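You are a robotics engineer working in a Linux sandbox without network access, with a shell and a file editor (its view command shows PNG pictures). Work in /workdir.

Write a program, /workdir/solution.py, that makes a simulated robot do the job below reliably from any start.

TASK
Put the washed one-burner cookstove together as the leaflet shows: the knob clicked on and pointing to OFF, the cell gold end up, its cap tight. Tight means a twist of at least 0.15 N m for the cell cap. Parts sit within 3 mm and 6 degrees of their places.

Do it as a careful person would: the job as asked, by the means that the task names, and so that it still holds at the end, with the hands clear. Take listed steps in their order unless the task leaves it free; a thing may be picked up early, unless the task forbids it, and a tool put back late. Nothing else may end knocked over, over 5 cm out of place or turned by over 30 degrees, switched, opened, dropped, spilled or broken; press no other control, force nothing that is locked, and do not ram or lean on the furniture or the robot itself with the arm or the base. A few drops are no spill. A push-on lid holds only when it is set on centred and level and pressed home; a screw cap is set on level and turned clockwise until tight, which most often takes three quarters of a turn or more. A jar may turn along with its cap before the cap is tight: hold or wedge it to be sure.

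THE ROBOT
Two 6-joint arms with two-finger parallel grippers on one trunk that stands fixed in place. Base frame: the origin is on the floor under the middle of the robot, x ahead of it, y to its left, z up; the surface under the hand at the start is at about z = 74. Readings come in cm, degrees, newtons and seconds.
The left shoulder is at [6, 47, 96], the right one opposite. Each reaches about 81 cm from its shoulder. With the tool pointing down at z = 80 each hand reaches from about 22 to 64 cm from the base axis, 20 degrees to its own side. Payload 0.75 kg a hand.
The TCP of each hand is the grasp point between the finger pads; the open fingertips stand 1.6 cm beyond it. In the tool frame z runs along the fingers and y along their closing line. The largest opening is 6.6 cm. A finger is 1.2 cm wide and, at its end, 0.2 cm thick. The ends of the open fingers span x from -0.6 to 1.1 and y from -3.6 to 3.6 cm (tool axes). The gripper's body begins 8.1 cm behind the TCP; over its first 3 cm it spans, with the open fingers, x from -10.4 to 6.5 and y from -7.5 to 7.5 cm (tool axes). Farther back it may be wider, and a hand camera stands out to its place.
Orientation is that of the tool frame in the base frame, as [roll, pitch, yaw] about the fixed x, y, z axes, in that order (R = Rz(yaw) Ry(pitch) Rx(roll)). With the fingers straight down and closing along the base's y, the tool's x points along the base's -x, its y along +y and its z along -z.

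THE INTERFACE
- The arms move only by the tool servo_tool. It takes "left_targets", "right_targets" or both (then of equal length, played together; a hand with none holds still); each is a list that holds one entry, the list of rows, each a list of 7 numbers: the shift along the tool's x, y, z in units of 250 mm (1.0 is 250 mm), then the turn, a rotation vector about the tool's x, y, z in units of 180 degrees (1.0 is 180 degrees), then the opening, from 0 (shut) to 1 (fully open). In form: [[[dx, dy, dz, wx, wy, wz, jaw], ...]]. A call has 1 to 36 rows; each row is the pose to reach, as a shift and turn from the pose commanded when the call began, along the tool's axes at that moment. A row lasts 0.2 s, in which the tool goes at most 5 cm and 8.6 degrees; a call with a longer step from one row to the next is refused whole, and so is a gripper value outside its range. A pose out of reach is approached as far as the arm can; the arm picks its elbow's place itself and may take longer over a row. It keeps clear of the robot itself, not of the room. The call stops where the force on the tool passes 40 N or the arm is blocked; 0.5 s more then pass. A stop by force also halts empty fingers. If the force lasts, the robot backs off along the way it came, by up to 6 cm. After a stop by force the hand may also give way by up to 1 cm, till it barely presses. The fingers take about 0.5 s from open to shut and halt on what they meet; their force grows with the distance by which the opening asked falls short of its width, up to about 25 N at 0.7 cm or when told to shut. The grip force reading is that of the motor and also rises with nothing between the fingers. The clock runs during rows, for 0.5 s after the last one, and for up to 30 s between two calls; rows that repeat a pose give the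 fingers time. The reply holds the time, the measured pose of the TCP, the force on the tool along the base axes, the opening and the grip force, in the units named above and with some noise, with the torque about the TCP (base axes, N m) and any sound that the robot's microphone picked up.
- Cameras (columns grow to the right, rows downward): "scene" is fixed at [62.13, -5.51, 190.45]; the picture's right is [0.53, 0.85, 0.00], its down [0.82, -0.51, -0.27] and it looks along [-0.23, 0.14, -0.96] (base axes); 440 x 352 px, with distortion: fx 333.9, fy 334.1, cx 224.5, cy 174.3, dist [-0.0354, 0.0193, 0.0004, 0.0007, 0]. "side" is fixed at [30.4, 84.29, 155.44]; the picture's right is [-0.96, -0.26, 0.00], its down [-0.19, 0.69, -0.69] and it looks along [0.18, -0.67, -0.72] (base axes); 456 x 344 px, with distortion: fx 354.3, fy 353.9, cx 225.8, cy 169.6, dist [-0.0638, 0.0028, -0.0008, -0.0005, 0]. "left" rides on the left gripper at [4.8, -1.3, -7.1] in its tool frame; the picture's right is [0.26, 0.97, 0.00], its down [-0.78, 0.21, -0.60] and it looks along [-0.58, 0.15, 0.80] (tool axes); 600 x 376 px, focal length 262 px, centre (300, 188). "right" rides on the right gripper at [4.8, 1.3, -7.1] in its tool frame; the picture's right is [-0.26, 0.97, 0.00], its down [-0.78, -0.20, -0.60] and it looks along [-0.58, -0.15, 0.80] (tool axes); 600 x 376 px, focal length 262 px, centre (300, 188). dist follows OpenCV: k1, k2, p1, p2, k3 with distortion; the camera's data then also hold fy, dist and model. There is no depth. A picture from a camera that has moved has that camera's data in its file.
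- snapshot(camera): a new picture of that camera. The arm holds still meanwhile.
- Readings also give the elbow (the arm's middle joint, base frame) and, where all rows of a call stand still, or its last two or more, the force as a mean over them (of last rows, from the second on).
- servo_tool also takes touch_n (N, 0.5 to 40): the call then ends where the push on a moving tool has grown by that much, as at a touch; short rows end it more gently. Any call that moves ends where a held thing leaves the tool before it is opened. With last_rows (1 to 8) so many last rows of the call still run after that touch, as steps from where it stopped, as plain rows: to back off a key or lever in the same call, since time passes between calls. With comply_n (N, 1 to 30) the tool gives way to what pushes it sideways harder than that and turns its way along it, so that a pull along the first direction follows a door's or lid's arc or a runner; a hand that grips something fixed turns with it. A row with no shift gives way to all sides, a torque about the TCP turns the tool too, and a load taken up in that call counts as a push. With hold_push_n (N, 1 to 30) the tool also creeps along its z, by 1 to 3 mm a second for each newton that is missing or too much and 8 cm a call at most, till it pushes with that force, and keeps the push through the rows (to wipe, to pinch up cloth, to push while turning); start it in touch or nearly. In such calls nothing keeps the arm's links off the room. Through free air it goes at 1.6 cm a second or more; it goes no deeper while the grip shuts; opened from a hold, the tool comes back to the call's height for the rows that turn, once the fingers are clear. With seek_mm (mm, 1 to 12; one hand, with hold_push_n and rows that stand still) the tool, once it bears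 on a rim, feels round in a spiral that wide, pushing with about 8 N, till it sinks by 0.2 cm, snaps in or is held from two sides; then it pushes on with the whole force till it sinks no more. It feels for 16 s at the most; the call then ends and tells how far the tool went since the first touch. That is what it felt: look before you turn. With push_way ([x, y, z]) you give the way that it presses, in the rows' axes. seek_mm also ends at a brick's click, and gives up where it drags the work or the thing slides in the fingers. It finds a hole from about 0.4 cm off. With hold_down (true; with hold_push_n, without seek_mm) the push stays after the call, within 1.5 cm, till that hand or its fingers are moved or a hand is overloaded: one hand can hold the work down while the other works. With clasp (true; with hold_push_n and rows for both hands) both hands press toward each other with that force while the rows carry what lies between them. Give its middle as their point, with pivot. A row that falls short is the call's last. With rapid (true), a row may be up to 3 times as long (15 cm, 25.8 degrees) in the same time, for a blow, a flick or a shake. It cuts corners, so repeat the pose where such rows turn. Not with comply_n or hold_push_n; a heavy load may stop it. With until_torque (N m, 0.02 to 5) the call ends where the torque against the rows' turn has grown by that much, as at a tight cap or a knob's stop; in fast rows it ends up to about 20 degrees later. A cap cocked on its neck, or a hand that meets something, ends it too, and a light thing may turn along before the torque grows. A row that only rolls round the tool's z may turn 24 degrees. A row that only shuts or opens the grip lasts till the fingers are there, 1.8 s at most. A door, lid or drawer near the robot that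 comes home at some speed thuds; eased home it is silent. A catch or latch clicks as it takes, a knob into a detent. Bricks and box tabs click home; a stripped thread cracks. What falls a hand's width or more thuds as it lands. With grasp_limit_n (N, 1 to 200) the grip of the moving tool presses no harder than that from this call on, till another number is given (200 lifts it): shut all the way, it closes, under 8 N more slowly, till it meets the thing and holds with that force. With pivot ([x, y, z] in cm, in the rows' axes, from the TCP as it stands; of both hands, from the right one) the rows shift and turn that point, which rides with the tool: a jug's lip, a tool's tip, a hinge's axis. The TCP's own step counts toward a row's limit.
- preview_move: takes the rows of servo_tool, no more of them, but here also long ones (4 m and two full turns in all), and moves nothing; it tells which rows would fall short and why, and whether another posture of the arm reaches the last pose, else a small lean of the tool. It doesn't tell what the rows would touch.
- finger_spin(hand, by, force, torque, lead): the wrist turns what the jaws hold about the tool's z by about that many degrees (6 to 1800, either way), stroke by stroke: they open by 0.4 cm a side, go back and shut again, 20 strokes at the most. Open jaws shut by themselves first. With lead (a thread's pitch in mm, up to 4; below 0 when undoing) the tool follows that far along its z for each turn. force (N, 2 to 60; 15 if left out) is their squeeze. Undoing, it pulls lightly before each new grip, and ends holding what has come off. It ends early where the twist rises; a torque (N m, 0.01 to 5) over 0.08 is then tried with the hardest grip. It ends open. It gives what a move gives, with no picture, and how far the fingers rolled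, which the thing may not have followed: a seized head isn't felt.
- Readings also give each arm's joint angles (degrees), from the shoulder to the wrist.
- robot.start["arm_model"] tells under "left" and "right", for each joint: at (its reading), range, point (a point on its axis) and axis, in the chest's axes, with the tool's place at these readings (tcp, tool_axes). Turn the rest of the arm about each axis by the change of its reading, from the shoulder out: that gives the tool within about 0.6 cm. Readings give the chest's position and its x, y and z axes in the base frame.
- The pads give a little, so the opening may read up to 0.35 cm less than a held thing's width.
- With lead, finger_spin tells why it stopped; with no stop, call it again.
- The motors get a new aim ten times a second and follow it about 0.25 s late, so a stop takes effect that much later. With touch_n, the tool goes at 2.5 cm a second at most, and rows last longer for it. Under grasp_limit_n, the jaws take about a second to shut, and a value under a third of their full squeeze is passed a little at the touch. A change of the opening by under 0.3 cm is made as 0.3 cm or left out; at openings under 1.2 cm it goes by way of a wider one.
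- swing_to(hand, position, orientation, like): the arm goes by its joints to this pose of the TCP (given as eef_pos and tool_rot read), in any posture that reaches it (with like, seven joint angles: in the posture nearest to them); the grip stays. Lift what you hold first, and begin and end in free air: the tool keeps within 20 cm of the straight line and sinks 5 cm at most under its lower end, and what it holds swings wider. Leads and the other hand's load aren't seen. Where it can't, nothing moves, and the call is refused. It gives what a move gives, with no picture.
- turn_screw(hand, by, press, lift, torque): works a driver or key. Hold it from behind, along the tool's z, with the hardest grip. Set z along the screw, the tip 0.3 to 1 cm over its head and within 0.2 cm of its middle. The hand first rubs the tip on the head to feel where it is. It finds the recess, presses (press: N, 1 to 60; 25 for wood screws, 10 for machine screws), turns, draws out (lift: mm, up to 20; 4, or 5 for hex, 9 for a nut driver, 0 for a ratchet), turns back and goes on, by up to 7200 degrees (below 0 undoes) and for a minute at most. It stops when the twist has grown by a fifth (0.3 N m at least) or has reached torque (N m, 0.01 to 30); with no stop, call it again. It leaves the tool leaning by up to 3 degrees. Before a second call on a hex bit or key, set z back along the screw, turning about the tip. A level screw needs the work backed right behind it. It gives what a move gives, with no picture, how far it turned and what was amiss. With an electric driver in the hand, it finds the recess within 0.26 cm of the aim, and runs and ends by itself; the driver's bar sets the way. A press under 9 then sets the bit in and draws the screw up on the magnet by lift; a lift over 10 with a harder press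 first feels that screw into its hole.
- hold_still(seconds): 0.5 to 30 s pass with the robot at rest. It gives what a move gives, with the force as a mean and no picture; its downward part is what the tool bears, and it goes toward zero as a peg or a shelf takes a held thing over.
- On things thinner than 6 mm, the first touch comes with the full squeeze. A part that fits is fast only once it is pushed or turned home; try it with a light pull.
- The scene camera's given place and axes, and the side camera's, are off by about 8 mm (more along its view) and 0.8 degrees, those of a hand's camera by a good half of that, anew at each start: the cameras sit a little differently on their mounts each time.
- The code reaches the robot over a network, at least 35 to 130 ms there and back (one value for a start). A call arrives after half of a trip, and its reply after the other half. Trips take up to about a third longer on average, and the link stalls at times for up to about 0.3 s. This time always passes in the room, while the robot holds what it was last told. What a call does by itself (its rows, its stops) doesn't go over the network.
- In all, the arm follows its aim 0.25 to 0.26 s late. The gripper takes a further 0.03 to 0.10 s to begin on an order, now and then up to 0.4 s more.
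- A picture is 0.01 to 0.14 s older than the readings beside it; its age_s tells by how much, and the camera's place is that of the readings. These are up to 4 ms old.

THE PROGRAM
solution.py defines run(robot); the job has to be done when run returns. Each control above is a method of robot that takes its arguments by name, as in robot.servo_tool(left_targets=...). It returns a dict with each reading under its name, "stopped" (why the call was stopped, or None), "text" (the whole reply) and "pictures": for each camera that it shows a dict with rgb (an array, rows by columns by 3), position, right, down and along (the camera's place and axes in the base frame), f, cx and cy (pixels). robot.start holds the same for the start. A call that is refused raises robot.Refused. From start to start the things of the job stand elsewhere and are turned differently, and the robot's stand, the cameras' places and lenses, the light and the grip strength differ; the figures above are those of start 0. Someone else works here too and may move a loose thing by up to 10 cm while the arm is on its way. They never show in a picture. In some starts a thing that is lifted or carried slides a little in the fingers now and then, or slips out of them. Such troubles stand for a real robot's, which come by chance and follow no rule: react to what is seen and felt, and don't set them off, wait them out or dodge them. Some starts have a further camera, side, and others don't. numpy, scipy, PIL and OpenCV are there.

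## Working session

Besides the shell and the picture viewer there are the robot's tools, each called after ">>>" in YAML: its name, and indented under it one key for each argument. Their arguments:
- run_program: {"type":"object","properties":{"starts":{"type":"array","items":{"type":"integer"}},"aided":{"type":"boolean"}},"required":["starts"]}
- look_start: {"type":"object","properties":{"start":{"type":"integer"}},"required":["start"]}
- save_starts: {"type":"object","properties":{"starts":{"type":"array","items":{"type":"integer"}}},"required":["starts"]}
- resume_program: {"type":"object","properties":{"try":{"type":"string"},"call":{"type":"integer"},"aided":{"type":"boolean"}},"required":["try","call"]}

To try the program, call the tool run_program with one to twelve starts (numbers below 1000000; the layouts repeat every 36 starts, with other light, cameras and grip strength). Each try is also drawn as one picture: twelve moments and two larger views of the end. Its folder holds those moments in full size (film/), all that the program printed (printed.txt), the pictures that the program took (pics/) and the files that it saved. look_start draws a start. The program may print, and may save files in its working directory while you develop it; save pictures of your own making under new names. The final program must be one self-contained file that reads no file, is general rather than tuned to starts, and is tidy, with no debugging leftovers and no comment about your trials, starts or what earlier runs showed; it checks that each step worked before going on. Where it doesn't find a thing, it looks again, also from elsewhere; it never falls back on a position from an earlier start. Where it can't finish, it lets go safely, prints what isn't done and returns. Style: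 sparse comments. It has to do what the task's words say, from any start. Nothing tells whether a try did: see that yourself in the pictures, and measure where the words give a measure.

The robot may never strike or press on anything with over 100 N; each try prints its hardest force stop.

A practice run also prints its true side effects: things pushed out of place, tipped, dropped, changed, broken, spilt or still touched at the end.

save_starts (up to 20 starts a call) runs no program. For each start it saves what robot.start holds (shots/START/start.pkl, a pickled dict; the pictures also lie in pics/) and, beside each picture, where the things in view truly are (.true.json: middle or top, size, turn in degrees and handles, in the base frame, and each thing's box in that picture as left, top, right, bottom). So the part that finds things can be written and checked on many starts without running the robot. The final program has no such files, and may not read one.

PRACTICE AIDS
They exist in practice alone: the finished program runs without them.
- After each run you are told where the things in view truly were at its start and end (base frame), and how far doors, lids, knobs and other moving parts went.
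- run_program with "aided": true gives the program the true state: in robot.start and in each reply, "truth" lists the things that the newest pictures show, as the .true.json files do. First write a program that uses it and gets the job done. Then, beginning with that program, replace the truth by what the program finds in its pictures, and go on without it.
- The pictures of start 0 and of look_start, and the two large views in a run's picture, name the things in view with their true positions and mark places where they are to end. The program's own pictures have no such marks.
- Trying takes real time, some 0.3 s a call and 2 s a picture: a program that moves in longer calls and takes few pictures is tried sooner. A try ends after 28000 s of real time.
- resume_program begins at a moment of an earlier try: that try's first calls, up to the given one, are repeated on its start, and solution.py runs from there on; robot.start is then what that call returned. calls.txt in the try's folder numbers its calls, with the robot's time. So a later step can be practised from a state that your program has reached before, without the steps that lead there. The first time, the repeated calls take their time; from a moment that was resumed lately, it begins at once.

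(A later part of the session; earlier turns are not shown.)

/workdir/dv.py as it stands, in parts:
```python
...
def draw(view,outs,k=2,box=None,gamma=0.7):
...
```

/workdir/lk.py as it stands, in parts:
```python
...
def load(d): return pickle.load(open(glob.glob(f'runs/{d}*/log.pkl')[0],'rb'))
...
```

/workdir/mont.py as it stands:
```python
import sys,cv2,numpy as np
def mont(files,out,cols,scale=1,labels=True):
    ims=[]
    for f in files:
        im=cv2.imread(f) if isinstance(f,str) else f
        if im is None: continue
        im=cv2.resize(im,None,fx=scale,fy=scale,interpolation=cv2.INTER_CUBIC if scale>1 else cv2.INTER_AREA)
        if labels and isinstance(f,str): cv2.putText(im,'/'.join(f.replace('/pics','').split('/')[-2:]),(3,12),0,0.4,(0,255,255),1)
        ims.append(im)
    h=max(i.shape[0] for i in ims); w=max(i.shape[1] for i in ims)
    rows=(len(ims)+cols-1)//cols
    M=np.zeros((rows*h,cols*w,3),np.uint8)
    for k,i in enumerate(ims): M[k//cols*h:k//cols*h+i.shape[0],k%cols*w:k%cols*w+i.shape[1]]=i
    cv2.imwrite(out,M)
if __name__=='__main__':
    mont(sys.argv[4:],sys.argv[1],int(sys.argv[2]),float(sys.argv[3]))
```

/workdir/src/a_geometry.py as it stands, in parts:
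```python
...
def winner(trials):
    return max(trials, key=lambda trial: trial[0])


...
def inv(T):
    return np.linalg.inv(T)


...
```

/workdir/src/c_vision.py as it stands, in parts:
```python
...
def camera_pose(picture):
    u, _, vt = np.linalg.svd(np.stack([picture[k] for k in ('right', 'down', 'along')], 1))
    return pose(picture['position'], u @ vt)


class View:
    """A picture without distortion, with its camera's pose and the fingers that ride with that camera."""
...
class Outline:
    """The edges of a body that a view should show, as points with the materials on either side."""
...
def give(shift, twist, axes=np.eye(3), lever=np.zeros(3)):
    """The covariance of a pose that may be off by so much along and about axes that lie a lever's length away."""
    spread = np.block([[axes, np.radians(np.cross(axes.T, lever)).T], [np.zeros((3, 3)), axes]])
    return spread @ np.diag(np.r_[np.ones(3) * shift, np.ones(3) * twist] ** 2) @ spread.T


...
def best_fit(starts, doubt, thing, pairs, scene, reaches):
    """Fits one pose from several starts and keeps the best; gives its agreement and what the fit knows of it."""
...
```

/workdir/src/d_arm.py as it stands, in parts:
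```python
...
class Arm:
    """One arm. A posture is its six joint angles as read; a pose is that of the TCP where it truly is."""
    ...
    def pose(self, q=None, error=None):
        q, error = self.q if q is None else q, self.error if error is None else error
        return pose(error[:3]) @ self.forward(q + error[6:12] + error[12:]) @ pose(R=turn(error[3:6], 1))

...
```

```bash
cd /workdir && cat src/g_job.py; cat mk.py dev_full.py dev_log.py mt.py sv.py st.py lg.sh ed.py
```

```text
# ---------------------------------------------------------------- the job

# Places on the left half of the board to look at, and the way to look.
ROUND = (((-10, 4), -40), ((-12, 22), -80), ((-12, 34), -80), ((-6, 42), -40), ((-12, 32), 0), ((-6, 20), 0), ((0, 22), -40))
ASIDE = [0 * Z, 0 * Z, *(turn(Z, way) @ X * (.11 + way / 6000) for way in range(0, 720, 100))]
TIGHT = .28


class Job:
    def __init__(self, robot):
        self.robot, self.scene = robot, Scene()
        self.arms = left, right = Arm(robot, 'left'), Arm(robot, 'right')
        left.other, right.other = right, left
        self.planner = Planner(self.scene, self.arms)
        self.last_seen, self.origin = {}, None

    def park(self, arm):
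        home = pose((33, 44 * arm.side, 103), leaning(-6 * arm.side, 0))
        if np.linalg.norm(offset(home, arm.pose())[:3]) > 6:
            arm.sweep(*self.planner.way(arm, home))

    def travel(self, arm, T):
        self.park(arm.other)
        arm.sweep(*self.planner.way(arm, T), pace=.7 if arm.load else 1)
        arm.fall_in_step()
        arm.set_jaw(arm.jaw)

    def overview(self):
        return View(self.robot.snapshot(camera='scene')['pictures']['scene'])

    def look(self, arm):
        view = arm.view()
        if arm.load:
            self.scene.place_load(arm, view)
        self.scene.place_camera(arm, view)
        return view

    def look_at(self, arm, point, distance, way):
        T = self.planner.viewpoint(arm, point, distance, way)
        if T is None:
            return []
        arm.jaw = OPENING
        self.travel(arm, T)
        return [self.look(arm)]

    def survey(self, stove):
        scene = self.scene
        if stove.T is None:
            if not scene.find_board(self.overview()):
                self.withdraw(stove)
                raise Setback('it is not in sight')
            for arm in self.arms:
                scene.take_bearings(arm, arm.view())
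        scene.find_parts(self.look_round(), scene.parts)

    def look_round(self):
        views = []
        for arm in self.arms:
            for (x, y), way in ROUND:
                views += self.look_at(arm, carry(self.scene.board.T, (x, y * arm.side, 1)), 19, way * arm.side)
        return views

    def search(self, part, last):
        """Looks for a part where it was last, then wherever the scene camera shows its like, then all round."""
        scene, views = self.scene, []

        def found_near(place):
            point = np.r_[place, scene.ground(place) + 1]
            for arm in sorted(self.arms, key=lambda arm: np.linalg.norm(point - arm.shoulder)):
                way = heading(point - arm.shoulder)
                new = self.look_at(arm, point, 15, way - 35) + self.look_at(arm, point, 15, way + 35)
                if new:
                    views.extend(new)
                    scene.find_parts(views, [part])
                    break
            return part.T is not None

        if last is not None and found_near(last[:2]):
            return
        for arm in self.arms:
            self.park(arm)
        if any(found_near(place) for place in scene.spots(part, [Survey(self.overview(), scene.bodies())])[:3]):
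            return
        scene.find_parts(views + self.look_round(), [part])
        if part.T is None:
            raise Setback('it is nowhere to be seen')

    def grasp(self, arm, part, tool):
        hold = inv(part.T) @ tool
        self.planner.failed_grips.append(tool)
        arm.jaw = min(jaw_for(part) + .6, OPENING)
        self.travel(arm, backed(tool, STANDOFF))
        view = self.look(arm)
        if not part.fitted:
            before = part.T
            if self.scene.settle(part, [view], NEAR, WIDE) < SEEN:
                part.T = before
                raise Lost('it is not where it was seen')
            if self.planner.room(arm, part.T @ hold, jaw_for(part), part) < -SLACK - .05 or not arm.reaches(part.T @ hold, -6):
                raise Setback('it needs another grip')
        tool, arm.jaw = part.T @ hold, jaw_for(part)
        for gap, within in ((1.9, .12), (0, .18)):
            arm.glide(backed(tool, gap))
            arm.trim(TIP, carry(backed(tool, gap), TIP), within)
        if np.linalg.norm(carry(arm.pose(), TIP) - carry(tool, TIP)) > .5:
            raise Lost('the fingers met something on their way')
        arm.set_jaw(0)
        if not arm.holds(part):
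            raise Lost('the fingers did not close on it')
        self.planner.failed_grips.pop()

    def take(self, arm, part, tool):
        """Takes a part up; tells whether it has stayed put in the fingers."""
        across = (inv(tool) @ part.T)[1, 3]
        self.grasp(arm, part, tool)
        self.origin, arm.load, arm.grip = part.T, part, inv(arm.pose()) @ part.T
        arm.grip[1, 3] = across
        pinched = carry(inv(arm.grip), TIP)
        arm.glide(raised(arm.pose(), part.lift), step=.6)
        arm.heard_snap = arm.other.heard_snap = False
        self.look(arm)
        return np.linalg.norm(carry(arm.grip, pinched) - TIP) < .7

    def bring(self, arm, targets):
        """Carries the load over the first target that it can land on; gives that, and its pose there on the stove."""
        part, planner = arm.load, self.planner
        for height in (droop(part) * (part.radius > 5), 0, 0):
            target, goal = planner.first_landing(arm, targets)
            on_stove, grip, hover = inv(self.scene.stove.T) @ goal, arm.grip, raised(goal, target[1] + HOVER) @ inv(arm.grip)
            self.travel(arm, arm.pose(planner.lifted(arm, hover, hover[2, 3] + height)) if height else hover)
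            self.look(arm)
            if not height and np.linalg.norm(offset(arm.grip, grip)[3:]) < 4:
                break
        return target, on_stove

    def put(self, arm, rest):
        """Sets the load on a rest or, with none, on its seat; where it catches on the rim, it tries a little aside."""
        scene, part = self.scene, arm.load
        seat = scene.seat(part), part.depth
        target, on_stove = self.bring(arm, (rest or seat, *self.planner.rests(part), (self.origin, 0)))
        depth = target[1]
        for aside in ASIDE:
            arm.glide(raised(scene.stove.T @ pose(aside) @ on_stove, depth + .35) @ inv(arm.grip), step=.3)
            self.look(arm)
            goal = scene.stove.T @ pose(aside) @ on_stove
            if np.linalg.norm(offset(goal, part.T)[3:]) > 2.5:
                arm.glide(raised(goal, depth + .35) @ inv(arm.grip), step=.3)
            arm.trim(arm.grip[:3, 3], goal[:3, 3] + (depth + .3) * Z, .06 if depth else .3)
            if arm.lower(goal) < max(.45, depth - 1) or not depth:
                break
        else:
            raise Setback('it does not go into its seat')
        self.let_go(arm)
        view = self.look(arm)
        if (scene.check_seat(part, view) if target is seat else scene.settle(part, [view], NEAR, WIDE)) < SEEN:
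            raise Lost('it did not stay where it was put')

    def let_go(self, arm):
        arm.load = None
        arm.set_jaw(arm.jaw or arm.width + PLAY)
        arm.glide(backed(arm.pose(), STANDOFF), step=.6)

    def move(self, part):
        arm, rest = next((arm for arm in self.arms if arm.load), None), None
        if arm is None:
            arm, tool, rest = self.planner.move(part)
            if not self.take(arm, part, tool):
                rest = self.origin, 0
        self.put(arm, rest)

    def snapped(self):
        return any(arm.heard_snap for arm in self.arms)

    def click_on(self, knob):
        """Turns the knob to OFF and presses it, harder step by step, till it snaps on; tells whether it is right."""
        arm, tool = self.planner.upright_grip(knob)
        self.grasp(arm, knob, tool)
        seat = self.scene.seat(knob)
        arm.glide(raised(turned_about(arm.pose(), seat[:3, 3], turn_onto(knob.T[:3, 0], seat[:3, 0])), -.4))
        for depth in (.7, .6, .5, .4, .4, .4, .4, .4):
            if not self.snapped():
                arm.press(depth)
        arm.relax()
        knob.sunk = knob.travel * self.snapped()
        self.let_go(arm)
        self.scene.check_seat(knob, self.look(arm))
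        aligned, knob.fitted = knob.fitted, self.snapped()
        return aligned and knob.fitted

    def screw_down(self, cap):
        """Turns the cap stroke by stroke; tells whether it ends tight from the very start of a stroke."""
        twists, cocked = [], False
        while cap.sunk < 2 * cap.travel and not cocked:
            arm, tool, span = self.planner.stroke(cap)
            self.grasp(arm, cap, tool)
            on_seat, width, turned, grown = inv(self.scene.seat(cap)) @ cap.T, arm.width, 0, 0
            while turned < span and grown < TIGHT and arm.width > width - .25:
                step = min(span - turned, 5 if grown > .1 else 13)
                twists.append(arm.twist(cap.T[:3, 3], step))
                turned, grown = turned + step, twists[-1] - min(np.median(twists), .08)
                cap.sunk += THREAD_PITCH * step / 360
                cap.T = self.scene.seat(cap) @ on_seat
            cocked = grown >= TIGHT and cap.sunk < THREAD_PITCH / 3
            if cocked:
                arm.twist(cap.T[:3, 3], -turned)
            arm.relax()
            self.let_go(arm)
            if grown >= TIGHT and turned <= 40 and not cocked:
                return True
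        cap.fitted, cap.sunk = False, 0
        return False

    def install(self, part):
        fasten = {'knob': self.click_on, 'cap': self.screw_down}.get(part.name)
        for _ in range(3):
            if part.T is None:
                self.search(part, self.last_seen.get(part))
                self.scene.judge_seat(part)
            if not part.fitted:
                self.move(part)
            if part.fitted and (not fasten or fasten(part)):
                return
        raise Setback('it does not sit right')

    def recover(self, part, lost):
        """Gets the hands clear after a setback, with the part if it is still held."""
        for arm in self.arms:
            if arm.load and not arm.holds(part):
                arm.load, lost = None, True
        if lost and part.T is not None and not part.sunk:
            self.last_seen[part], part.T, part.fitted = part.middle(), None, False
        for arm in self.arms:
            if arm.pose()[2, 3] < 95:
                if arm.load:
                    arm.glide(raised(arm.pose(), part.lift))
                else:
                    self.let_go(arm)
            arm.fall_in_step()

    def withdraw(self, part):
        """Puts back what is still held and takes the hands away."""
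        for arm in self.arms:
            if arm.load:
                self.put(arm, (self.origin, 0))
        for arm in self.arms:
            self.park(arm)

    def persist(self, step, part, tries):
        """Takes a step till it succeeds or the tries are spent."""
        setback = None
        for _ in range(tries):
            try:
                if setback:
                    self.recover(part, isinstance(setback, Lost))
                step(part)
                return True
            except (Setback, self.robot.Refused) as why:
                print(f'{part.name}: {why}')
                setback = why
        return False

    def assemble(self):
        undone = list(self.scene.parts)
        if self.persist(self.survey, self.scene.stove, 4):
            while undone and self.persist(self.install, undone[0], 8):
                del undone[0]
        self.persist(self.withdraw, undone[0] if undone else self.scene.stove, 3)
        print('Not done: ' + ', '.join(part.name for part in undone) if undone else 'The stove is put together.')


def run(robot):
    Job(robot).assemble()
import sys,glob,pickle
s=''.join(open(f).read() for f in sorted(glob.glob('src/*.py')))+open('dev_log.py').read()
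if len(sys.argv)>2: s+="STATE='%s'\n"%pickle.load(open(glob.glob(f'runs/{sys.argv[2]}*/states.pkl')[0],'rb'))[int(sys.argv[3])].hex()
s+=open(sys.argv[1]).read(); compile(s,'s','exec'); open('solution.py','w').write(s)
def body(robot): Job(robot).assemble()
run=harness(body)


import pickle, time, traceback
np.set_printoptions(suppress=True, precision=2, linewidth=200)
TNAMES={'drip dish':'drip dish','mixing tube':'mixing tube','brass burner ring':'brass ring','burner top':'burner top','pan support':'pan support','knob collar':'collar','igniter cell':'cell','burner knob':'knob','cell cap':'cap','one-burner stove body':'stove','burner parts board':'board','burner leaflet':'leaflet'}
class Dev:
    states={}; lines=[]; sends=[]; looks=[]; truth={}; calls=0; t=0; job=None; depth=0; last=None; start=None
def say(*a):
    Dev.lines.append(f'{Dev.calls:4d} {Dev.t:6.1f} '+'  '*Dev.depth+' '.join(str(x) for x in a))
def note_truth(r):
    t=r.get('truth')
    if t:
        for e in (t['things'] if isinstance(t,dict) else t):
            if e['name'] in TNAMES: Dev.truth[TNAMES[e['name']]]=dict(e,call=Dev.calls)
class Spy:
    def __init__(self,robot): self.r=robot; self.start=robot.start; self.Refused=robot.Refused; note_truth(robot.start); Dev.start=dict(robot.start)
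    def __getattr__(self,name):
        f=getattr(self.r,name)
        def call(**k):
            if Dev.job and hasattr(Dev.job,'planner'): Dev.states[Dev.calls]=save_state(Dev.job)
            r=f(**k); Dev.calls+=1; Dev.t=r.get('t',Dev.t); note_truth(r); Dev.last=r
            extra={a:b for a,b in r.items() if not a.startswith(('left','right','chest')) and a not in('t','text','pictures','truth') and b}
            text=[l for l in r['text'].split('\n') if l and not l.startswith(('left_','right_','chest','t:','truth','left joints allow','right joints allow'))]
            text=[l for l in text if not l.startswith('stops so far')]
            if name!='snapshot' and text: say('**',name,[t[:90] for t in text],[(r[h+'_eef_pos'],r[h+'_wrist_force'],r[h+'_gripper_width'],r[h+'_gripper_force']) for h in ('left','right') if h+'_targets' in k])
            return r
        return call
def world():
    sc=Dev.job.scene
    return pose((*Dev.truth['board']['centre'][:2],75.2))@inv(sc.board.T) if 'board' in Dev.truth else np.eye(4)
def versus(p):
    sc=Dev.job.scene
    if p.T is None: return p.name+' unknown'
    rel=inv(sc.seat(p))@p.T; s=f'{p.name} seat {rel[:3,3]} tilt {turn_vector(turn_onto(Z,rel[:3,2]))[:2].round(1)}'+(f' yaw {wrap(heading(rel[:3,0]),p.period):.1f}' if p.period else '')
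    e=Dev.truth.get(p.name)
    if e and e['call']>=Dev.calls-1: s+=f" | true {e['centre']} T{e['tilt']} y{e['yaw']} err {carry(world(),p.middle())-e['centre']}"
    return s
def trace(cls,name,after=None,before=None):
    f=getattr(cls,name)
    def g(self,*a,**k):
        if before: say('>',name,before(self,*a,**k)); Dev.depth+=1
        try: r=f(self,*a,**k)
        except Setback as e:
            if not hasattr(e,'told'): say('!! Setback',name,e); e.told=1
            raise
        finally:
            if before: Dev.depth-=1
        t=after and after(self,r,*a,**k)
        if t: say(name,t)
        return r
    setattr(cls,name,g)
def state(a):
    s=f"lag {(a.ordered-a.read)[:3,3]} F {a.reading('wrist_force').round()} w {a.width:.2f}"
    if a.load: s+=f" load {(inv(Dev.job.scene.seat(a.load))@a.load.T)[:3,3]}"
    return s
def after_look(job,view,arm):
    sc=job.scene
    Dev.looks.append(dict(call=Dev.calls,arm=arm.name,picture=Dev.last['pictures'][arm.name],T=view.T,mount=arm.mount,width=arm.width,q=arm.q,error=arm.error.copy(),load=arm.load and arm.load.name,
        poses={b.name:b.T for b in sc.bodies()},fitted=[p.name for p in sc.parts if p.fitted],truth=dict(Dev.truth),prior=Dev.prior))
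    return f"#{len(Dev.looks)-1} {arm.name} q {arm.q.round()} cam {Dev.cam}"+(' '+versus(arm.load) if arm.load else '')
def instrument():
    init=Job.__init__
    def init2(self,robot): Dev.job=self; init(self,robot)
    Job.__init__=init2
    pc=Scene.place_camera
    def place_camera(self,arm,view):
        T0=arm.pose(); Dev.prior=(view.T,arm.camera_doubt()); o=pc(self,arm,view); Dev.cam=f'{o:.2f} {offset(arm.pose(),T0)}'; return o
    Scene.place_camera=place_camera
    trace(Job,'look',after_look)
    send=Arm.send
    def send2(a,orders,**k):
        q0,o0=a.q,a.joints(a.ordered); send(a,orders,**k)
        Dev.sends.append(dict(call=Dev.calls,arm=a.name,q0=q0,q=a.q,orders=np.array([o0]+[a.joints(T) for T in orders]),load=a.load and a.load.name,F=a.reading('wrist_force'),M=a.reading('moment'),by=[f.name for f in traceback.extract_stack()]))
    Arm.send=send2
    trace(Arm,'glide',lambda s,r,T,*a,**k:f'miss {offset(s.pose(),T)} '+state(s))
    trace(Arm,'press',lambda s,r,d:f'{d} '+state(s))
    trace(Arm,'relax',lambda s,r:state(s))
    trace(Arm,'twist',lambda s,r,c,d:f'{d} q7 {s.q[5]:.0f} M {r:.2f} '+state(s)+f' tip {carry(s.pose(),TIP)-c}')
    trace(Arm,'lower',lambda s,r,g:f'left {r:.2f}',lambda s,g:'')
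    trace(Scene,'check_seat',lambda s,r,p,v,*a:f'{r:.2f} fitted {p.fitted} '+versus(p))
    trace(Planner,'stroke',lambda s,r,p:f'{r[0].name} tilt {angle(r[1][:3,2],-Z):.0f} span {r[2]}')
    trace(Job,'search',None,lambda s,p,l:p.name)
    trace(Job,'recover',None,lambda s,p,l:f'{p.name} {l}')
    trace(Job,'persist',lambda s,r,st,p,n:f'{st.__name__} {p.name} {r}')
    trace(Arm,'trim',lambda s,r,p,g,w:f'miss {carry(s.pose(),p)-g} '+state(s),lambda s,p,g,w:carry(s.pose(),p)-g)
    trace(Arm,'set_jaw',lambda s,r,w,**k:f'{w:.1f} '+state(s))
    trace(Job,'travel',lambda s,r,a,T:f'{a.name} to {T[:3,3]} tilt {angle(T[:3,2],-Z):.0f} miss {offset(a.pose(),T)} '+state(a))
    trace(Scene,'settle',lambda s,r,p,v,*a:len(a)>1 and f'{r:.2f} '+versus(p))
    trace(Scene,'place_load',lambda s,r,a,v:f'{r:.2f} grip moved {offset(a.grip,Dev.grip)}',lambda s,a,v:setattr(Dev,'grip',a.grip) or '')
    trace(Scene,'find_parts',lambda s,r,v,w:'\n'+'\n'.join(versus(p) for p in w),lambda s,v,w:[p.name for p in w])
    trace(Planner,'move',lambda s,r,p,*a:f'{p.name} {r[0].name} tilt {angle(r[1][:3,2],-Z):.0f} cost {s.cost:.1f} rest {r[2] is not None}')
    trace(Job,'grasp',None,lambda s,a,p,t:p.name)
def save_state(job):
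    sc=job.scene; plain=lambda o:{k:v for k,v in o.__dict__.items() if k in('T','fitted','done','error','doubt','friction','jaw','grip','ordered','mount','out_of_step','sunk','origin','heard_snap')}
    return pickle.dumps(([plain(o) for o in (job,*job.arms,sc.board,sc.stove,sc.bench,sc.leaflet,*sc.parts)],[a.load and a.load.name for a in job.arms],Dev.truth,Dev.calls))
def resume(robot,blob):
    things,loads,Dev.truth,Dev.calls=pickle.loads(bytes.fromhex(blob)); Arm.find_mount=lambda s:None
    job=Job(robot); sc=job.scene
    for o,d in zip((job,*job.arms,sc.board,sc.stove,sc.bench,sc.leaflet,*sc.parts),things): o.__dict__.update(d)
    for a,l in zip(job.arms,loads): a.load=l and [p for p in sc.parts if p.name==l][0]
    return job
def dump():
    pickle.dump(Dev.states,open('states.pkl','wb'))
    open('log.txt','w').write('\n'.join(l for l in Dev.lines if not l.endswith('> place_load '))+'\n')
    pickle.dump((Dev.start,Dev.looks),open('log.pkl','wb')); pickle.dump(Dev.sends,open('sends.pkl','wb'))
def from_truth(job):
    Wi=inv(world())
    for p in job.scene.parts:
        e=Dev.truth.get(p.name)
        if e and not e['tilt']: p.T=Wi@pose((*e['centre'][:2],e['foot_top_z'][0]),turn(Z,e['yaw']))
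def harness(body):
    def run(robot):
        instrument()
        try: body(Spy(robot))
        except Exception: say(traceback.format_exc()); print(traceback.format_exc()[-600:])
        finally: dump()
    return run
from lk import *
for d in sorted(glob.glob('runs/030*')+glob.glob('runs/029*')):
    start,looks=pickle.load(open(d+'/log.pkl','rb')); out=d[5:]
    for a in ('left','right'):
        Ls=[L for L in looks if L['arm']==a and not L['load']]; qs=[]
        for L in Ls[:7]:
            sc,v=rebuild(L); f=v.fingers(); v.riders=[]; qs.append(agreement([Outline(v,b,f) for b in f]))
        out+=f" {a} {Ls[0]['mount'][:3,3]} q {np.mean(qs):.2f} err {Ls[-1]['error'][:3].round(1)}"
    print(out)
start,looks=load('031'); sc,v=rebuild(looks[0]); f=v.fingers(); v.riders=[]
cv2.imwrite('v/a.png',draw(v,[Outline(v,b,f) for b in f],1.5))
from dv import *
from lk import rebuild
from tab import T as TR
import os
def survey(d):
    start,looks=pickle.load(open(d+'/log.pkl','rb')); s=int(d.split('start')[-1])
    L=[l for l in looks if not any(k in l['poses'] for k in NAMES.values() if k not in('stove','board','leaflet'))]
    sc=rebuild(L[-1])[0]; views=[rebuild(l)[1] for l in L]
    tr={NAMES[k]:v for k,v in TR[s%36].items() if k in NAMES}; tr.update(L[-1]['truth']); tr.update(start.get('alltruth',{}))
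    W=pose((*tr['board']['centre'][:2],75.2))@inv(sc.board.T)
    return start,sc,views,tr,W
def dirs(args): return [d for a in args for d in sorted(glob.glob(f'runs/{a}*'))]
def one(d):
    start,sc,views,tr,W=survey(d); t=time.time(); sc.find_parts(views,sc.parts); out=[]
    for p in sc.parts:
        e=tr.get(p.name)
        if not e: continue
        near=[(k,g[0]) for k,gs in enumerate(sc.guesses) for g in gs if g[2] is p and np.linalg.norm(carry(W@g[1],Z*p.height/2)-e['centre'])<.7]
        far=max([g[0] for gs in sc.guesses for g in gs if g[2] is p and np.linalg.norm(carry(W@g[1],Z*p.height/2)-e['centre'])>=.7],default=0)
        err=np.linalg.norm(carry(W,p.middle())-e['centre']) if p.T is not None else None
        bad='MISS' if err is None else 'WRONG' if err>.7 or abs(angle(p.T[:3,2],Z)-e['tilt'])>10 or p.period and abs(wrap(heading(p.T[:3,0])-e['yaw'],p.period))>15 else ''
        out.append(f"{p.name[-4:]} {max([q for k,q in near],default=0)*100:2.0f}/{far*100:2.0f}{bad}")
    return f"{d[5:]:12s} "+' '.join(out)+f' {time.time()-t:.0f}s'
if __name__=='__main__':
    cv2.setNumThreads(1)
    from multiprocessing import Pool
    for r in Pool(2).imap(one,dirs(sys.argv[1:])): print(r,flush=True)
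import sys,glob,re,numpy as np
for a in sys.argv[1:]:
  for d in sorted(glob.glob(f'runs/{a}*')):
    out=[]
    for l in open(d+'/log.txt'):
        l=re.sub(' +',' ',l)
        if m:=re.search(r' move (.*) (l|r)\w+ tilt (\d+) cost ([\d.]+) rest (\w)',l): out.append(f"| {m[1][-4:]} {m[2]}{m[3]}{'R' if m[5]=='T' else ''}")
        elif m:=re.search(r'settle 0?([\d.]+)',l): out.append('s'+m[1])
        elif m:=re.search(r'lower left (\S+)',l):
            if float(m[1])>.4: out.append('L'+m[1])
        elif m:=re.search(r'check_seat 0?([\d.]+) fitted (\w+)',l): out.append('c'+m[1]+('' if m[2]=='True' else 'NO'))
        elif m:=re.search(r'!! Setback (.*)',l): out.append('!!'+re.sub(r'stopped in row.*?: ','',m[1])[:28].strip())
        elif m:=re.search(r' press .*F \[(.*)\]',l): out.append('p'+m[1].split()[2].strip('.'))
        elif m:=re.search(r'stroke (\w)\w+ tilt (\d+) span (\d+)',l): out.append('/'); n=0
        elif m:=re.search(r'twist (\S+) q7 \S+ M (\S+)',l): n+=int(m[1]); out[-1]=f'/{n}:{m[2][1:]}'
    print(d[5:],' '.join(out))
#!/bin/bash
# lg.sh run pattern
grep -E "${2:-move |check_seat|Setback|lower left|settle|stroke}" runs/$1/log.txt | sed -E 's/ cam ([0-9.]+) \[[^]]*\]/ c\1/; s/ +/ /g' | cut -c1-${3:-170}
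def sub(f,a,b):
    s=open(f).read(); assert s.count(a)==1,(f,a,s.count(a)); open(f,'w').write(s.replace(a,b))
G,M,V,A,S,P,J=['src/'+n+'.py' for n in 'a_geometry b_models c_vision d_arm e_scene f_plan g_job'.split()]
```

```bash
cd /workdir && cat dv.py lk.py; ls runs | tail -50; ls shots | wc -l; nproc
```

```text
import glob,pickle,time,sys
for f in sorted(glob.glob('src/*.py')): exec(compile(open(f).read(),f,'exec'))
from mont import mont
np.set_printoptions(suppress=True,precision=2,linewidth=200)
NAMES={'drip dish':'drip dish','mixing tube':'mixing tube','brass burner ring':'brass ring','burner top':'burner top','pan support':'pan support','knob collar':'collar','igniter cell':'cell','burner knob':'knob','cell cap':'cap','one-burner stove body':'stove','burner parts board':'board','burner leaflet':'leaflet'}
def draw(view,outs,k=2,box=None,gamma=0.7):
    im=cv2.resize((255*(view.rgb[:,:,::-1].clip(0,255)/255)**gamma).astype(np.uint8),None,fx=k,fy=k,interpolation=cv2.INTER_CUBIC)
    for o in outs:
        if o.view is not view or not len(o.points): continue
        o.search(2); m,t=o.misses(1.5)
        for p,tt,c in zip(o.pixels()[0],t,o.crease):
            cv2.circle(im,tuple(np.round(((p+.5)*k-.5)*16).astype(int).clip(-99999,99999).tolist()),10,((255,200,0) if c else (0,255,0)) if tt>(.15 if c else .3) else (0,0,255),-1,cv2.LINE_AA,4)
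    if box: im=im[max(0,int(box[1]*k)):int(box[3]*k),max(0,int(box[0]*k)):int(box[2]*k)]
    return np.ascontiguousarray(im)
from dv import *
def load(d): return pickle.load(open(glob.glob(f'runs/{d}*/log.pkl')[0],'rb'))
def rebuild(L):
    sc=Scene()
    for b in (sc.board,sc.stove,sc.bench,sc.leaflet,*sc.parts): b.T=L['poses'].get(b.name)
    for p in sc.parts: p.fitted=p.name in L['fitted']
    v=View(L['picture']); v.T=L['T']; v.riders=[Body('finger',FINGERS[s],inv(L['mount'])@pose(Y*s*L['width']/2)) for s in FINGERS]
    return sc,v
if __name__=='__main__':
    start,looks=load(sys.argv[1]); ims=[]; k=float(sys.argv[2]); raw='r' in sys.argv[3]; cols=int(sys.argv[3].strip('r'))
    for i in map(int,sys.argv[4:]):
        sc,v=rebuild(looks[i])
        outs=[] if raw else [Outline(v,b,sc.bodies(),isinstance(b,Part)) for b in (sc.board,sc.stove,*sc.parts) if b.T is not None]
        im=draw(v,outs,k); cv2.putText(im,str(i),(5,18),0,.6,(0,255,255),2); ims.append(im)
    mont(ims,'v/a.png',cols)
023_start46
023_start47
023_start49
023_start51
023_start54
023_start57
023_start60
023_start62
024_start41
024_start63
024_start64
024_start67
024_start69
024_start70
024_start74
024_start75
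024_start80
024_start82
024_start85
024_start87
025_start13
025_start14
025_start20
025_start21
025_start6
025_start9
026_start6
027_start6
028_start6
029_start11
029_start18
029_start19
029_start24
029_start26
029_start28
029_start33
029_start4
030_start109
030_start110
030_start111
030_start115
030_start116
030_start118
030_start120
030_start123
030_start125
030_start130
030_start131
030_start133
031_start111
40
2
```

```bash
cd /workdir && cat > mt2.py <<'E'
from lk import *
def starts():
    out=[(f'shot{s}',pickle.load(open(f'shots/{s}/start.pkl','rb'))) for s in sorted(int(x.split('/')[1]) for x in glob.glob('shots/*'))]
    for d in sorted(glob.glob('runs/030*')+glob.glob('runs/024*')+glob.glob('runs/023*')): out.append((d[5:],pickle.load(open(d+'/log.pkl','rb'))[0]))
    return out
class R:
    def __init__(s,start): s.start=start
if __name__=='__main__':
    fm=Arm.find_mount; Arm.find_mount=lambda s:None
    name,st=[x for x in starts() if '111' in x[0]][0]
    a=Arm(R(st),'left')
    view, fingers = View(st['pictures'][a.name]), a.fingers(pose())
    T0=view.T = pose((4.8, -1.27 * a.side, -7.1), (inv(a.read) @ view.T)[:3, :3])
    print((inv(a.read)@camera_pose(st['pictures'][a.name]))[:3,3])
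    ims=[draw(view,[Outline(view,b,fingers) for b in fingers],1.3)]
    for sh in [0*Z,.8*Z,-.8*Z,.5*X,-.5*X,.5*Y,-.5*Y]+[np.array(c) for c in itertools.product((-.5,.5),(-.4,.4),(-.7,.7))]:
        view.T=T0
        q,_=best_fit([pose(sh)@T0],give((.35,.3,.5),.3),view,[(view,f) for f in fingers],fingers,(28,20,12,6,3,2,2))
        print(sh,round(q,2),view.T[:3,3])
    ims.append(draw(view,[Outline(view,b,fingers) for b in fingers],1.3))
    mont(ims,'v/a.png',2)
E
python3 mt2.py
```

```text
[ 5.01 -1.22 -6.99]
[0. 0. 0.] 0.27 [ 4.69 -1.46 -7.84]
[0.  0.  0.8] 0.26 [ 4.67 -1.44 -7.8 ]
[-0.  -0.  -0.8] 0.29 [ 4.66 -1.47 -7.97]
[0.5 0.  0. ] 0.26 [ 4.71 -1.46 -7.77]
[-0.5 -0.  -0. ] 0.42 [ 4.11 -0.99 -7.3 ]
[0.  0.5 0. ] 0.27 [ 4.29 -1.12 -7.31]
[-0.  -0.5 -0. ] 0.26 [ 4.68 -1.45 -7.79]
[-0.5 -0.4 -0.7] 0.42 [ 4.22 -1.1  -7.58]
[-0.5 -0.4  0.7] 0.41 [ 4.39 -1.28 -8.06]
[-0.5  0.4 -0.7] 0.87 [ 3.71 -0.66 -6.27]
[-0.5  0.4  0.7] 0.87 [ 3.71 -0.66 -6.27]
[ 0.5 -0.4 -0.7] 0.27 [ 4.69 -1.46 -7.82]
[ 0.5 -0.4  0.7] 0.23 [ 5.04 -1.62 -7.29]
[ 0.5  0.4 -0.7] 0.26 [ 4.71 -1.47 -7.77]
[0.5 0.4 0.7] 0.24 [ 4.92 -1.5  -7.  ]
```

View /workdir/v/a.png

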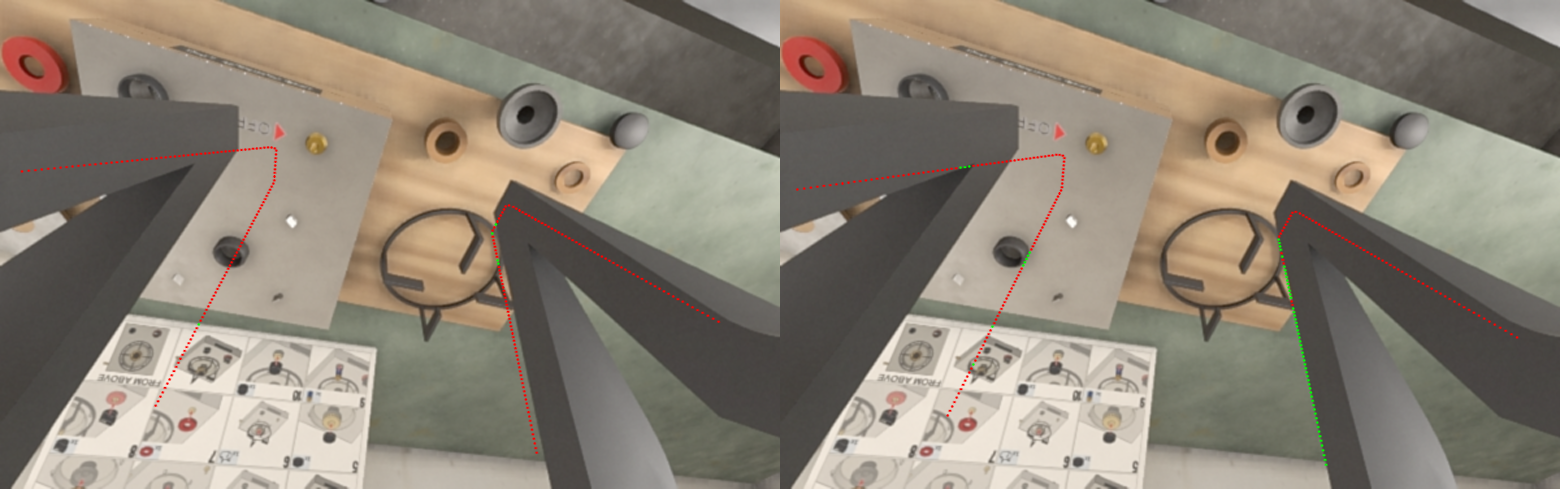

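```bash
cd /workdir && cat > mt3.py <<'E'
from mt2 import *
cv2.setNumThreads(1)
Arm.find_mount=lambda s:None
def one(x):
    name,st=x; out=name
    for h in ('left','right'):
        a=Arm(R(st),h)
        view, fingers = View(st['pictures'][a.name]), a.fingers(pose())
        T0=view.T = pose((4.8, -1.27 * a.side, -7.1), (inv(a.read) @ view.T)[:3, :3])
        res=[]
        for sh in sorted(itertools.product((0,-1,1),repeat=3),key=np.linalg.norm):
            view.T=T0
            q,_=best_fit([pose(np.array(sh)*(.7,.6,.9))@T0],give((.45,.4,.6),.3),view,[(view,f) for f in fingers],fingers,(28,20,12,6,3,2,2))
            res.append((q,view.T[:3,3]))
        q,p=winner(res); good=[k for k,r in enumerate(res) if np.linalg.norm(r[1]-p)<.08]
        out+=f' {h[0]} {p-T0[:3,3]} q {q:.2f} n {len(good)} first {good[0]} wrong {max([r[0] for k,r in enumerate(res) if k not in good],default=0):.2f}'
    return out
from multiprocessing import Pool
for r in Pool(2).imap(one,starts()): print(r,flush=True)
E
time OMP_NUM_THREADS=1 python3 mt3.py | sed -E 's/ +/ /g'
```

```text
shot0 l [-0.18 -0.02 0.82] q 0.92 n 27 first 0 wrong 0.00 r [0.02 0.08 0.19] q 0.95 n 27 first 0 wrong 0.00
shot1 l [-0. 0.06 0.76] q 0.91 n 22 first 0 wrong 0.38 r [-0.12 -0.04 0.13] q 0.95 n 26 first 0 wrong 0.48
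shot2 l [-0.14 0.3 0.55] q 0.86 n 24 first 0 wrong 0.38 r [ 0.17 -0.03 0.18] q 0.88 n 22 first 0 wrong 0.45
shot3 l [-0.04 0.29 -0.12] q 0.81 n 20 first 0 wrong 0.47 r [ 0.33 0.17 -0.24] q 0.90 n 27 first 0 wrong 0.00
shot4 l [ 0.33 -0.53 -0.76] q 0.86 n 26 first 0 wrong 0.30 r [ 0.26 0.5 -0.39] q 0.92 n 27 first 0 wrong 0.00
shot5 l [0.07 0.04 0.03] q 0.86 n 26 first 0 wrong 0.44 r [-0.28 0.11 -0.03] q 0.95 n 24 first 0 wrong 0.48
shot6 l [-0.09 -0.29 -0.49] q 0.88 n 25 first 0 wrong 0.49 r [ 0.21 0.11 -0.05] q 0.92 n 27 first 0 wrong 0.00
shot7 l [-0.12 -0.11 0.43] q 0.87 n 27 first 0 wrong 0.00 r [ 0.58 0.2 -0.79] q 0.93 n 24 first 0 wrong 0.80
shot8 l [ 0.47 -0.07 -0.95] q 0.92 n 27 first 0 wrong 0.00 r [-0.6 -0.23 0.46] q 0.93 n 21 first 0 wrong 0.49
shot9 l [-0.09 0.65 0.24] q 0.77 n 20 first 0 wrong 0.33 r [-0.83 0.16 0.8 ] q 0.86 n 16 first 0 wrong 0.62
shot10 l [-0.34 -0.07 0.26] q 0.73 n 23 first 0 wrong 0.48 r [ 0.23 0.16 -0.23] q 0.85 n 27 first 0 wrong 0.00
shot11 l [-0. 0.51 -0.51] q 0.89 n 23 first 0 wrong 0.46 r [-0.43 0.37 -0.45] q 0.90 n 21 first 0 wrong 0.47
shot12 l [-0.09 0.28 0.83] q 0.87 n 24 first 0 wrong 0.43 r [-0.28 0.09 1.1 ] q 0.93 n 25 first 0 wrong 0.42
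shot13 l [-0.39 0.31 0.25] q 0.74 n 21 first 0 wrong 0.42 r [-0.15 0.54 0.35] q 0.89 n 21 first 0 wrong 0.44
shot14 l [ 0.25 -0.58 -0.38] q 0.90 n 25 first 0 wrong 0.71 r [ 0.55 -0.06 -0.6 ] q 0.91 n 25 first 0 wrong 0.52
shot15 l [-0.46 0.3 0.22] q 0.91 n 23 first 0 wrong 0.47 r [0.57 0.85 0.01] q 0.93 n 16 first 0 wrong 0.43
shot16 l [-0.34 0.4 -0.01] q 0.89 n 24 first 0 wrong 0.46 r [ 0.27 -0.09 -0.48] q 0.93 n 27 first 0 wrong 0.00
shot17 l [ 0.23 -0.1 -0.03] q 0.84 n 23 first 0 wrong 0.41 r [ 0.42 0.14 -0.28] q 0.91 n 25 first 0 wrong 0.32
shot18 l [-0.62 -0.26 0.86] q 0.90 n 23 first 0 wrong 0.68 r [-0.1 -0.23 0.59] q 0.87 n 26 first 0 wrong 0.41
shot19 l [-0.02 0.25 0.4 ] q 0.92 n 21 first 0 wrong 0.59 r [-0.12 0.46 -0. ] q 0.95 n 26 first 0 wrong 0.28
shot20 l [ 0.07 0.01 -0.4 ] q 0.77 n 27 first 0 wrong 0.00 r [ 0.22 -0.02 -0.24] q 0.87 n 27 first 0 wrong 0.00
shot21 l [-0.54 0.6 0.33] q 0.84 n 15 first 1 wrong 0.53 r [-0.68 -0.14 1.11] q 0.84 n 13 first 0 wrong 0.53
shot22 l [-0.35 0.17 1.02] q 0.86 n 24 first 0 wrong 0.63 r [ 0.03 -0.11 -0.42] q 0.94 n 26 first 0 wrong 0.49
shot23 l [-0.4 -0.23 1.07] q 0.91 n 24 first 0 wrong 0.41 r [-0.14 -0.33 0.81] q 0.94 n 22 first 0 wrong 0.50
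shot24 l [ 0.34 0.43 -0.13] q 0.87 n 25 first 0 wrong 0.46 r [ 0.22 -0.23 -0.02] q 0.92 n 26 first 0 wrong 0.49
shot25 l [-0.16 0.28 -0.66] q 0.88 n 23 first 0 wrong 0.44 r [ 0.33 0.37 -1.05] q 0.86 n 23 first 0 wrong 0.60
shot26 l [-0.08 -0. -0.4 ] q 0.87 n 25 first 0 wrong 0.44 r [-0.27 -0.33 -0.14] q 0.95 n 25 first 0 wrong 0.49
shot27 l [-0.15 -0.41 0.53] q 0.92 n 19 first 0 wrong 0.79 r [ 0.09 0.1 -0.42] q 0.94 n 27 first 0 wrong 0.00
shot28 l [ 0.68 -0.23 -0.63] q 0.83 n 21 first 0 wrong 0.47 r [-0.35 0.24 0.04] q 0.94 n 21 first 0 wrong 0.52
shot29 l [0.02 0.63 0.16] q 0.84 n 16 first 0 wrong 0.42 r [ 0.49 0.33 -0.77] q 0.86 n 25 first 0 wrong 0.41
shot30 l [-0.33 -0.35 -0.06] q 0.89 n 21 first 0 wrong 0.50 r [-0.04 0.35 0.36] q 0.93 n 26 first 0 wrong 0.31
shot31 l [ 0.46 -0.19 -0.24] q 0.93 n 23 first 0 wrong 0.74 r [-0.24 0.03 -0.66] q 0.85 n 22 first 0 wrong 0.48
shot32 l [ 0.06 -0.59 -0.5 ] q 0.89 n 24 first 0 wrong 0.76 r [0.1 0.1 0.49] q 0.95 n 23 first 0 wrong 0.48
shot33 l [0.18 0.26 0.29] q 0.87 n 27 first 0 wrong 0.00 r [-0.04 0.29 -0.43] q 0.95 n 24 first 0 wrong 0.50
shot34 l [-0.23 0.07 0.28] q 0.94 n 23 first 0 wrong 0.49 r [ 0.87 0.17 -0.25] q 0.91 n 15 first 0 wrong 0.44
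shot35 l [-0.91 0.25 0.34] q 0.79 n 6 first 5 wrong 0.54 r [ 0.05 0.38 -0.39] q 0.90 n 25 first 0 wrong 0.51
shot36 l [-0.01 0.49 0.07] q 0.87 n 22 first 0 wrong 0.34 r [ 0.3 -0.03 0.15] q 0.96 n 26 first 0 wrong 0.31
shot37 l [-0.05 0.58 0. ] q 0.88 n 22 first 0 wrong 0.25 r [ 0.1 0.58 -0.44] q 0.93 n 24 first 0 wrong 0.47
shot38 l [ 0.1 0.49 -0.64] q 0.92 n 25 first 0 wrong 0.26 r [ 0.32 -0.01 0.3 ] q 0.91 n 24 first 0 wrong 0.46
shot39 l [ 0.51 -0.54 -0.98] q 0.85 n 26 first 0 wrong 0.45 r [ 0.29 0.23 -0.52] q 0.91 n 27 first 0 wrong 0.00
023_start38 l [ 0.1 0.49 -0.64] q 0.92 n 25 first 0 wrong 0.26 r [ 0.32 -0.01 0.3 ] q 0.91 n 24 first 0 wrong 0.46
023_start39 l [ 0.51 -0.54 -0.98] q 0.85 n 26 first 0 wrong 0.20 r [ 0.29 0.23 -0.52] q 0.91 n 27 first 0 wrong 0.00
023_start44 l [0.17 0.04 0.23] q 0.80 n 26 first 0 wrong 0.46 r [-0.16 -0.23 0.75] q 0.84 n 26 first 0 wrong 0.40
023_start45 l [ 0.55 0.37 -0.21] q 0.90 n 20 first 0 wrong 0.44 r [-0.34 -0.42 0.46] q 0.96 n 26 first 0 wrong 0.23
023_start46 l [-0.71 0.43 1.01] q 0.78 n 16 first 0 wrong 0.48 r [-0.2 0.05 0.22] q 0.86 n 23 first 0 wrong 0.46
023_start47 l [ 0.17 -0.02 -0.66] q 0.77 n 27 first 0 wrong 0.00 r [-0.17 -0.25 -0.47] q 0.82 n 24 first 0 wrong 0.38
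023_start49 l [ 0.03 0.12 -0.28] q 0.89 n 27 first 0 wrong 0.00 r [ 0.46 0.19 -0.83] q 0.92 n 27 first 0 wrong 0.00
023_start51 l [ 0.33 0.03 -0.45] q 0.75 n 27 first 0 wrong 0.00 r [0.12 0.3 0.16] q 0.86 n 26 first 0 wrong 0.25
023_start54 l [-0.43 0.23 0.52] q 0.93 n 26 first 0 wrong 0.29 r [ 0.2 -0.21 0.1 ] q 0.89 n 27 first 0 wrong 0.00
023_start57 l [-0.19 0.14 -0.03] q 0.86 n 24 first 0 wrong 0.47 r [ 0.63 -0.01 -0.53] q 0.90 n 25 first 0 wrong 0.47
023_start60 l [ 0.13 -0.3 -1.24] q 0.88 n 24 first 0 wrong 0.40 r [-0.32 0.19 -0.38] q 0.93 n 20 first 0 wrong 0.50
023_start62 l [-0.24 0.01 -0.12] q 0.79 n 25 first 0 wrong 0.48 r [ 0.07 -0.21 -0.16] q 0.93 n 27 first 0 wrong 0.00
024_start41 l [-0.1 0.08 0.2 ] q 0.93 n 26 first 0 wrong 0.59 r [-0.48 -0.2 0.23] q 0.95 n 23 first 0 wrong 0.47
024_start63 l [-0.55 0.1 0.39] q 0.89 n 20 first 0 wrong 0.50 r [0.39 0.14 0.25] q 0.91 n 24 first 0 wrong 0.44
024_start64 l [ 0.21 -0.06 0.32] q 0.87 n 23 first 0 wrong 0.44 r [ 0.15 0.05 -0.68] q 0.95 n 25 first 0 wrong 0.49
024_start67 l [-0.23 0.33 0.35] q 0.85 n 23 first 0 wrong 0.44 r [ 0.06 0.31 -0.08] q 0.95 n 26 first 0 wrong 0.48
024_start69 l [-0.12 0.03 0.23] q 0.85 n 26 first 0 wrong 0.24 r [ 0.1 0.42 -0.09] q 0.88 n 25 first 0 wrong 0.23
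024_start70 l [-0.68 -0.32 0.24] q 0.85 n 15 first 0 wrong 0.57 r [ 0.71 0.29 -0.7 ] q 0.96 n 25 first 0 wrong 0.30
024_start74 l [-0.74 0.01 0.43] q 0.81 n 19 first 0 wrong 0.32 r [0.3 0.11 0.13] q 0.92 n 26 first 0 wrong 0.25
024_start75 l [-0.05 0.22 0.69] q 0.81 n 25 first 0 wrong 0.44 r [-0.67 -0.15 0.17] q 0.85 n 16 first 0 wrong 0.50
024_start80 l [ 0.07 -0.18 0.26] q 0.89 n 27 first 0 wrong 0.00 r [ 0.47 0.04 -0.36] q 0.92 n 27 first 0 wrong 0.00
024_start82 l [ 0.62 -0.16 -0.89] q 0.93 n 25 first 0 wrong 0.73 r [-0.03 0.23 -0.35] q 0.90 n 24 first 0 wrong 0.49
024_start85 l [ 0.42 -0.6 -0.77] q 0.92 n 23 first 0 wrong 0.71 r [-0.11 -0.36 -0.12] q 0.95 n 22 first 0 wrong 0.52
024_start87 l [ 0.27 -0.52 0.06] q 0.79 n 22 first 0 wrong 0.65 r [ 0.07 -0.9 0.41] q 0.87 n 14 first 0 wrong 0.66
030_start109 l [-0.27 -0.05 0.02] q 0.93 n 25 first 0 wrong 0.49 r [-0.09 0.39 -0.68] q 0.96 n 23 first 0 wrong 0.47
030_start110 l [-0.56 -0.17 0.02] q 0.91 n 21 first 0 wrong 0.47 r [ 0.05 -0.28 -0.71] q 0.94 n 24 first 0 wrong 0.46
030_start111 l [-1.09 0.61 0.83] q 0.88 n 5 first 4 wrong 0.62 r [ 0.56 -0.47 0.08] q 0.89 n 22 first 0 wrong 0.61
030_start115 l [ 0.59 -0. -0.82] q 0.89 n 24 first 0 wrong 0.36 r [-0.49 -0.46 0.37] q 0.91 n 24 first 0 wrong 0.48
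030_start116 l [ 0.4 -0.16 0.46] q 0.89 n 18 first 0 wrong 0.40 r [ 0.19 0.04 -0.23] q 0.92 n 27 first 0 wrong 0.00
030_start118 l [-0.88 -0.02 0.26] q 0.81 n 13 first 0 wrong 0.50 r [-0.19 0.2 -0.27] q 0.90 n 23 first 0 wrong 0.48
030_start120 l [-0.34 -0.17 -0.05] q 0.79 n 17 first 0 wrong 0.48 r [-0.24 0.13 0.31] q 0.86 n 23 first 0 wrong 0.50
030_start123 l [-0.64 0.22 0.72] q 0.85 n 20 first 0 wrong 0.61 r [ 0.14 -0.51 0.25] q 0.88 n 21 first 0 wrong 0.45
030_start125 l [-0.17 0.37 0.14] q 0.85 n 25 first 0 wrong 0.25 r [-0.06 -0.1 -0.23] q 0.85 n 24 first 0 wrong 0.43
030_start130 l [-0.07 -0.53 0.07] q 0.80 n 18 first 0 wrong 0.50 r [0.36 0.03 0.11] q 0.94 n 26 first 0 wrong 0.28
030_start131 l [-0.26 -0.04 0.54] q 0.85 n 23 first 0 wrong 0.46 r [-0.04 -0.1 -0.22] q 0.92 n 26 first 0 wrong 0.24
030_start133 l [-0.11 -0.16 0.39] q 0.86 n 25 first 0 wrong 0.43 r [ 0.82 0.06 -0.75] q 0.92 n 24 first 0 wrong 0.49
real	1m25.396s
user	2m45.811s
sys	0m0.714s
```

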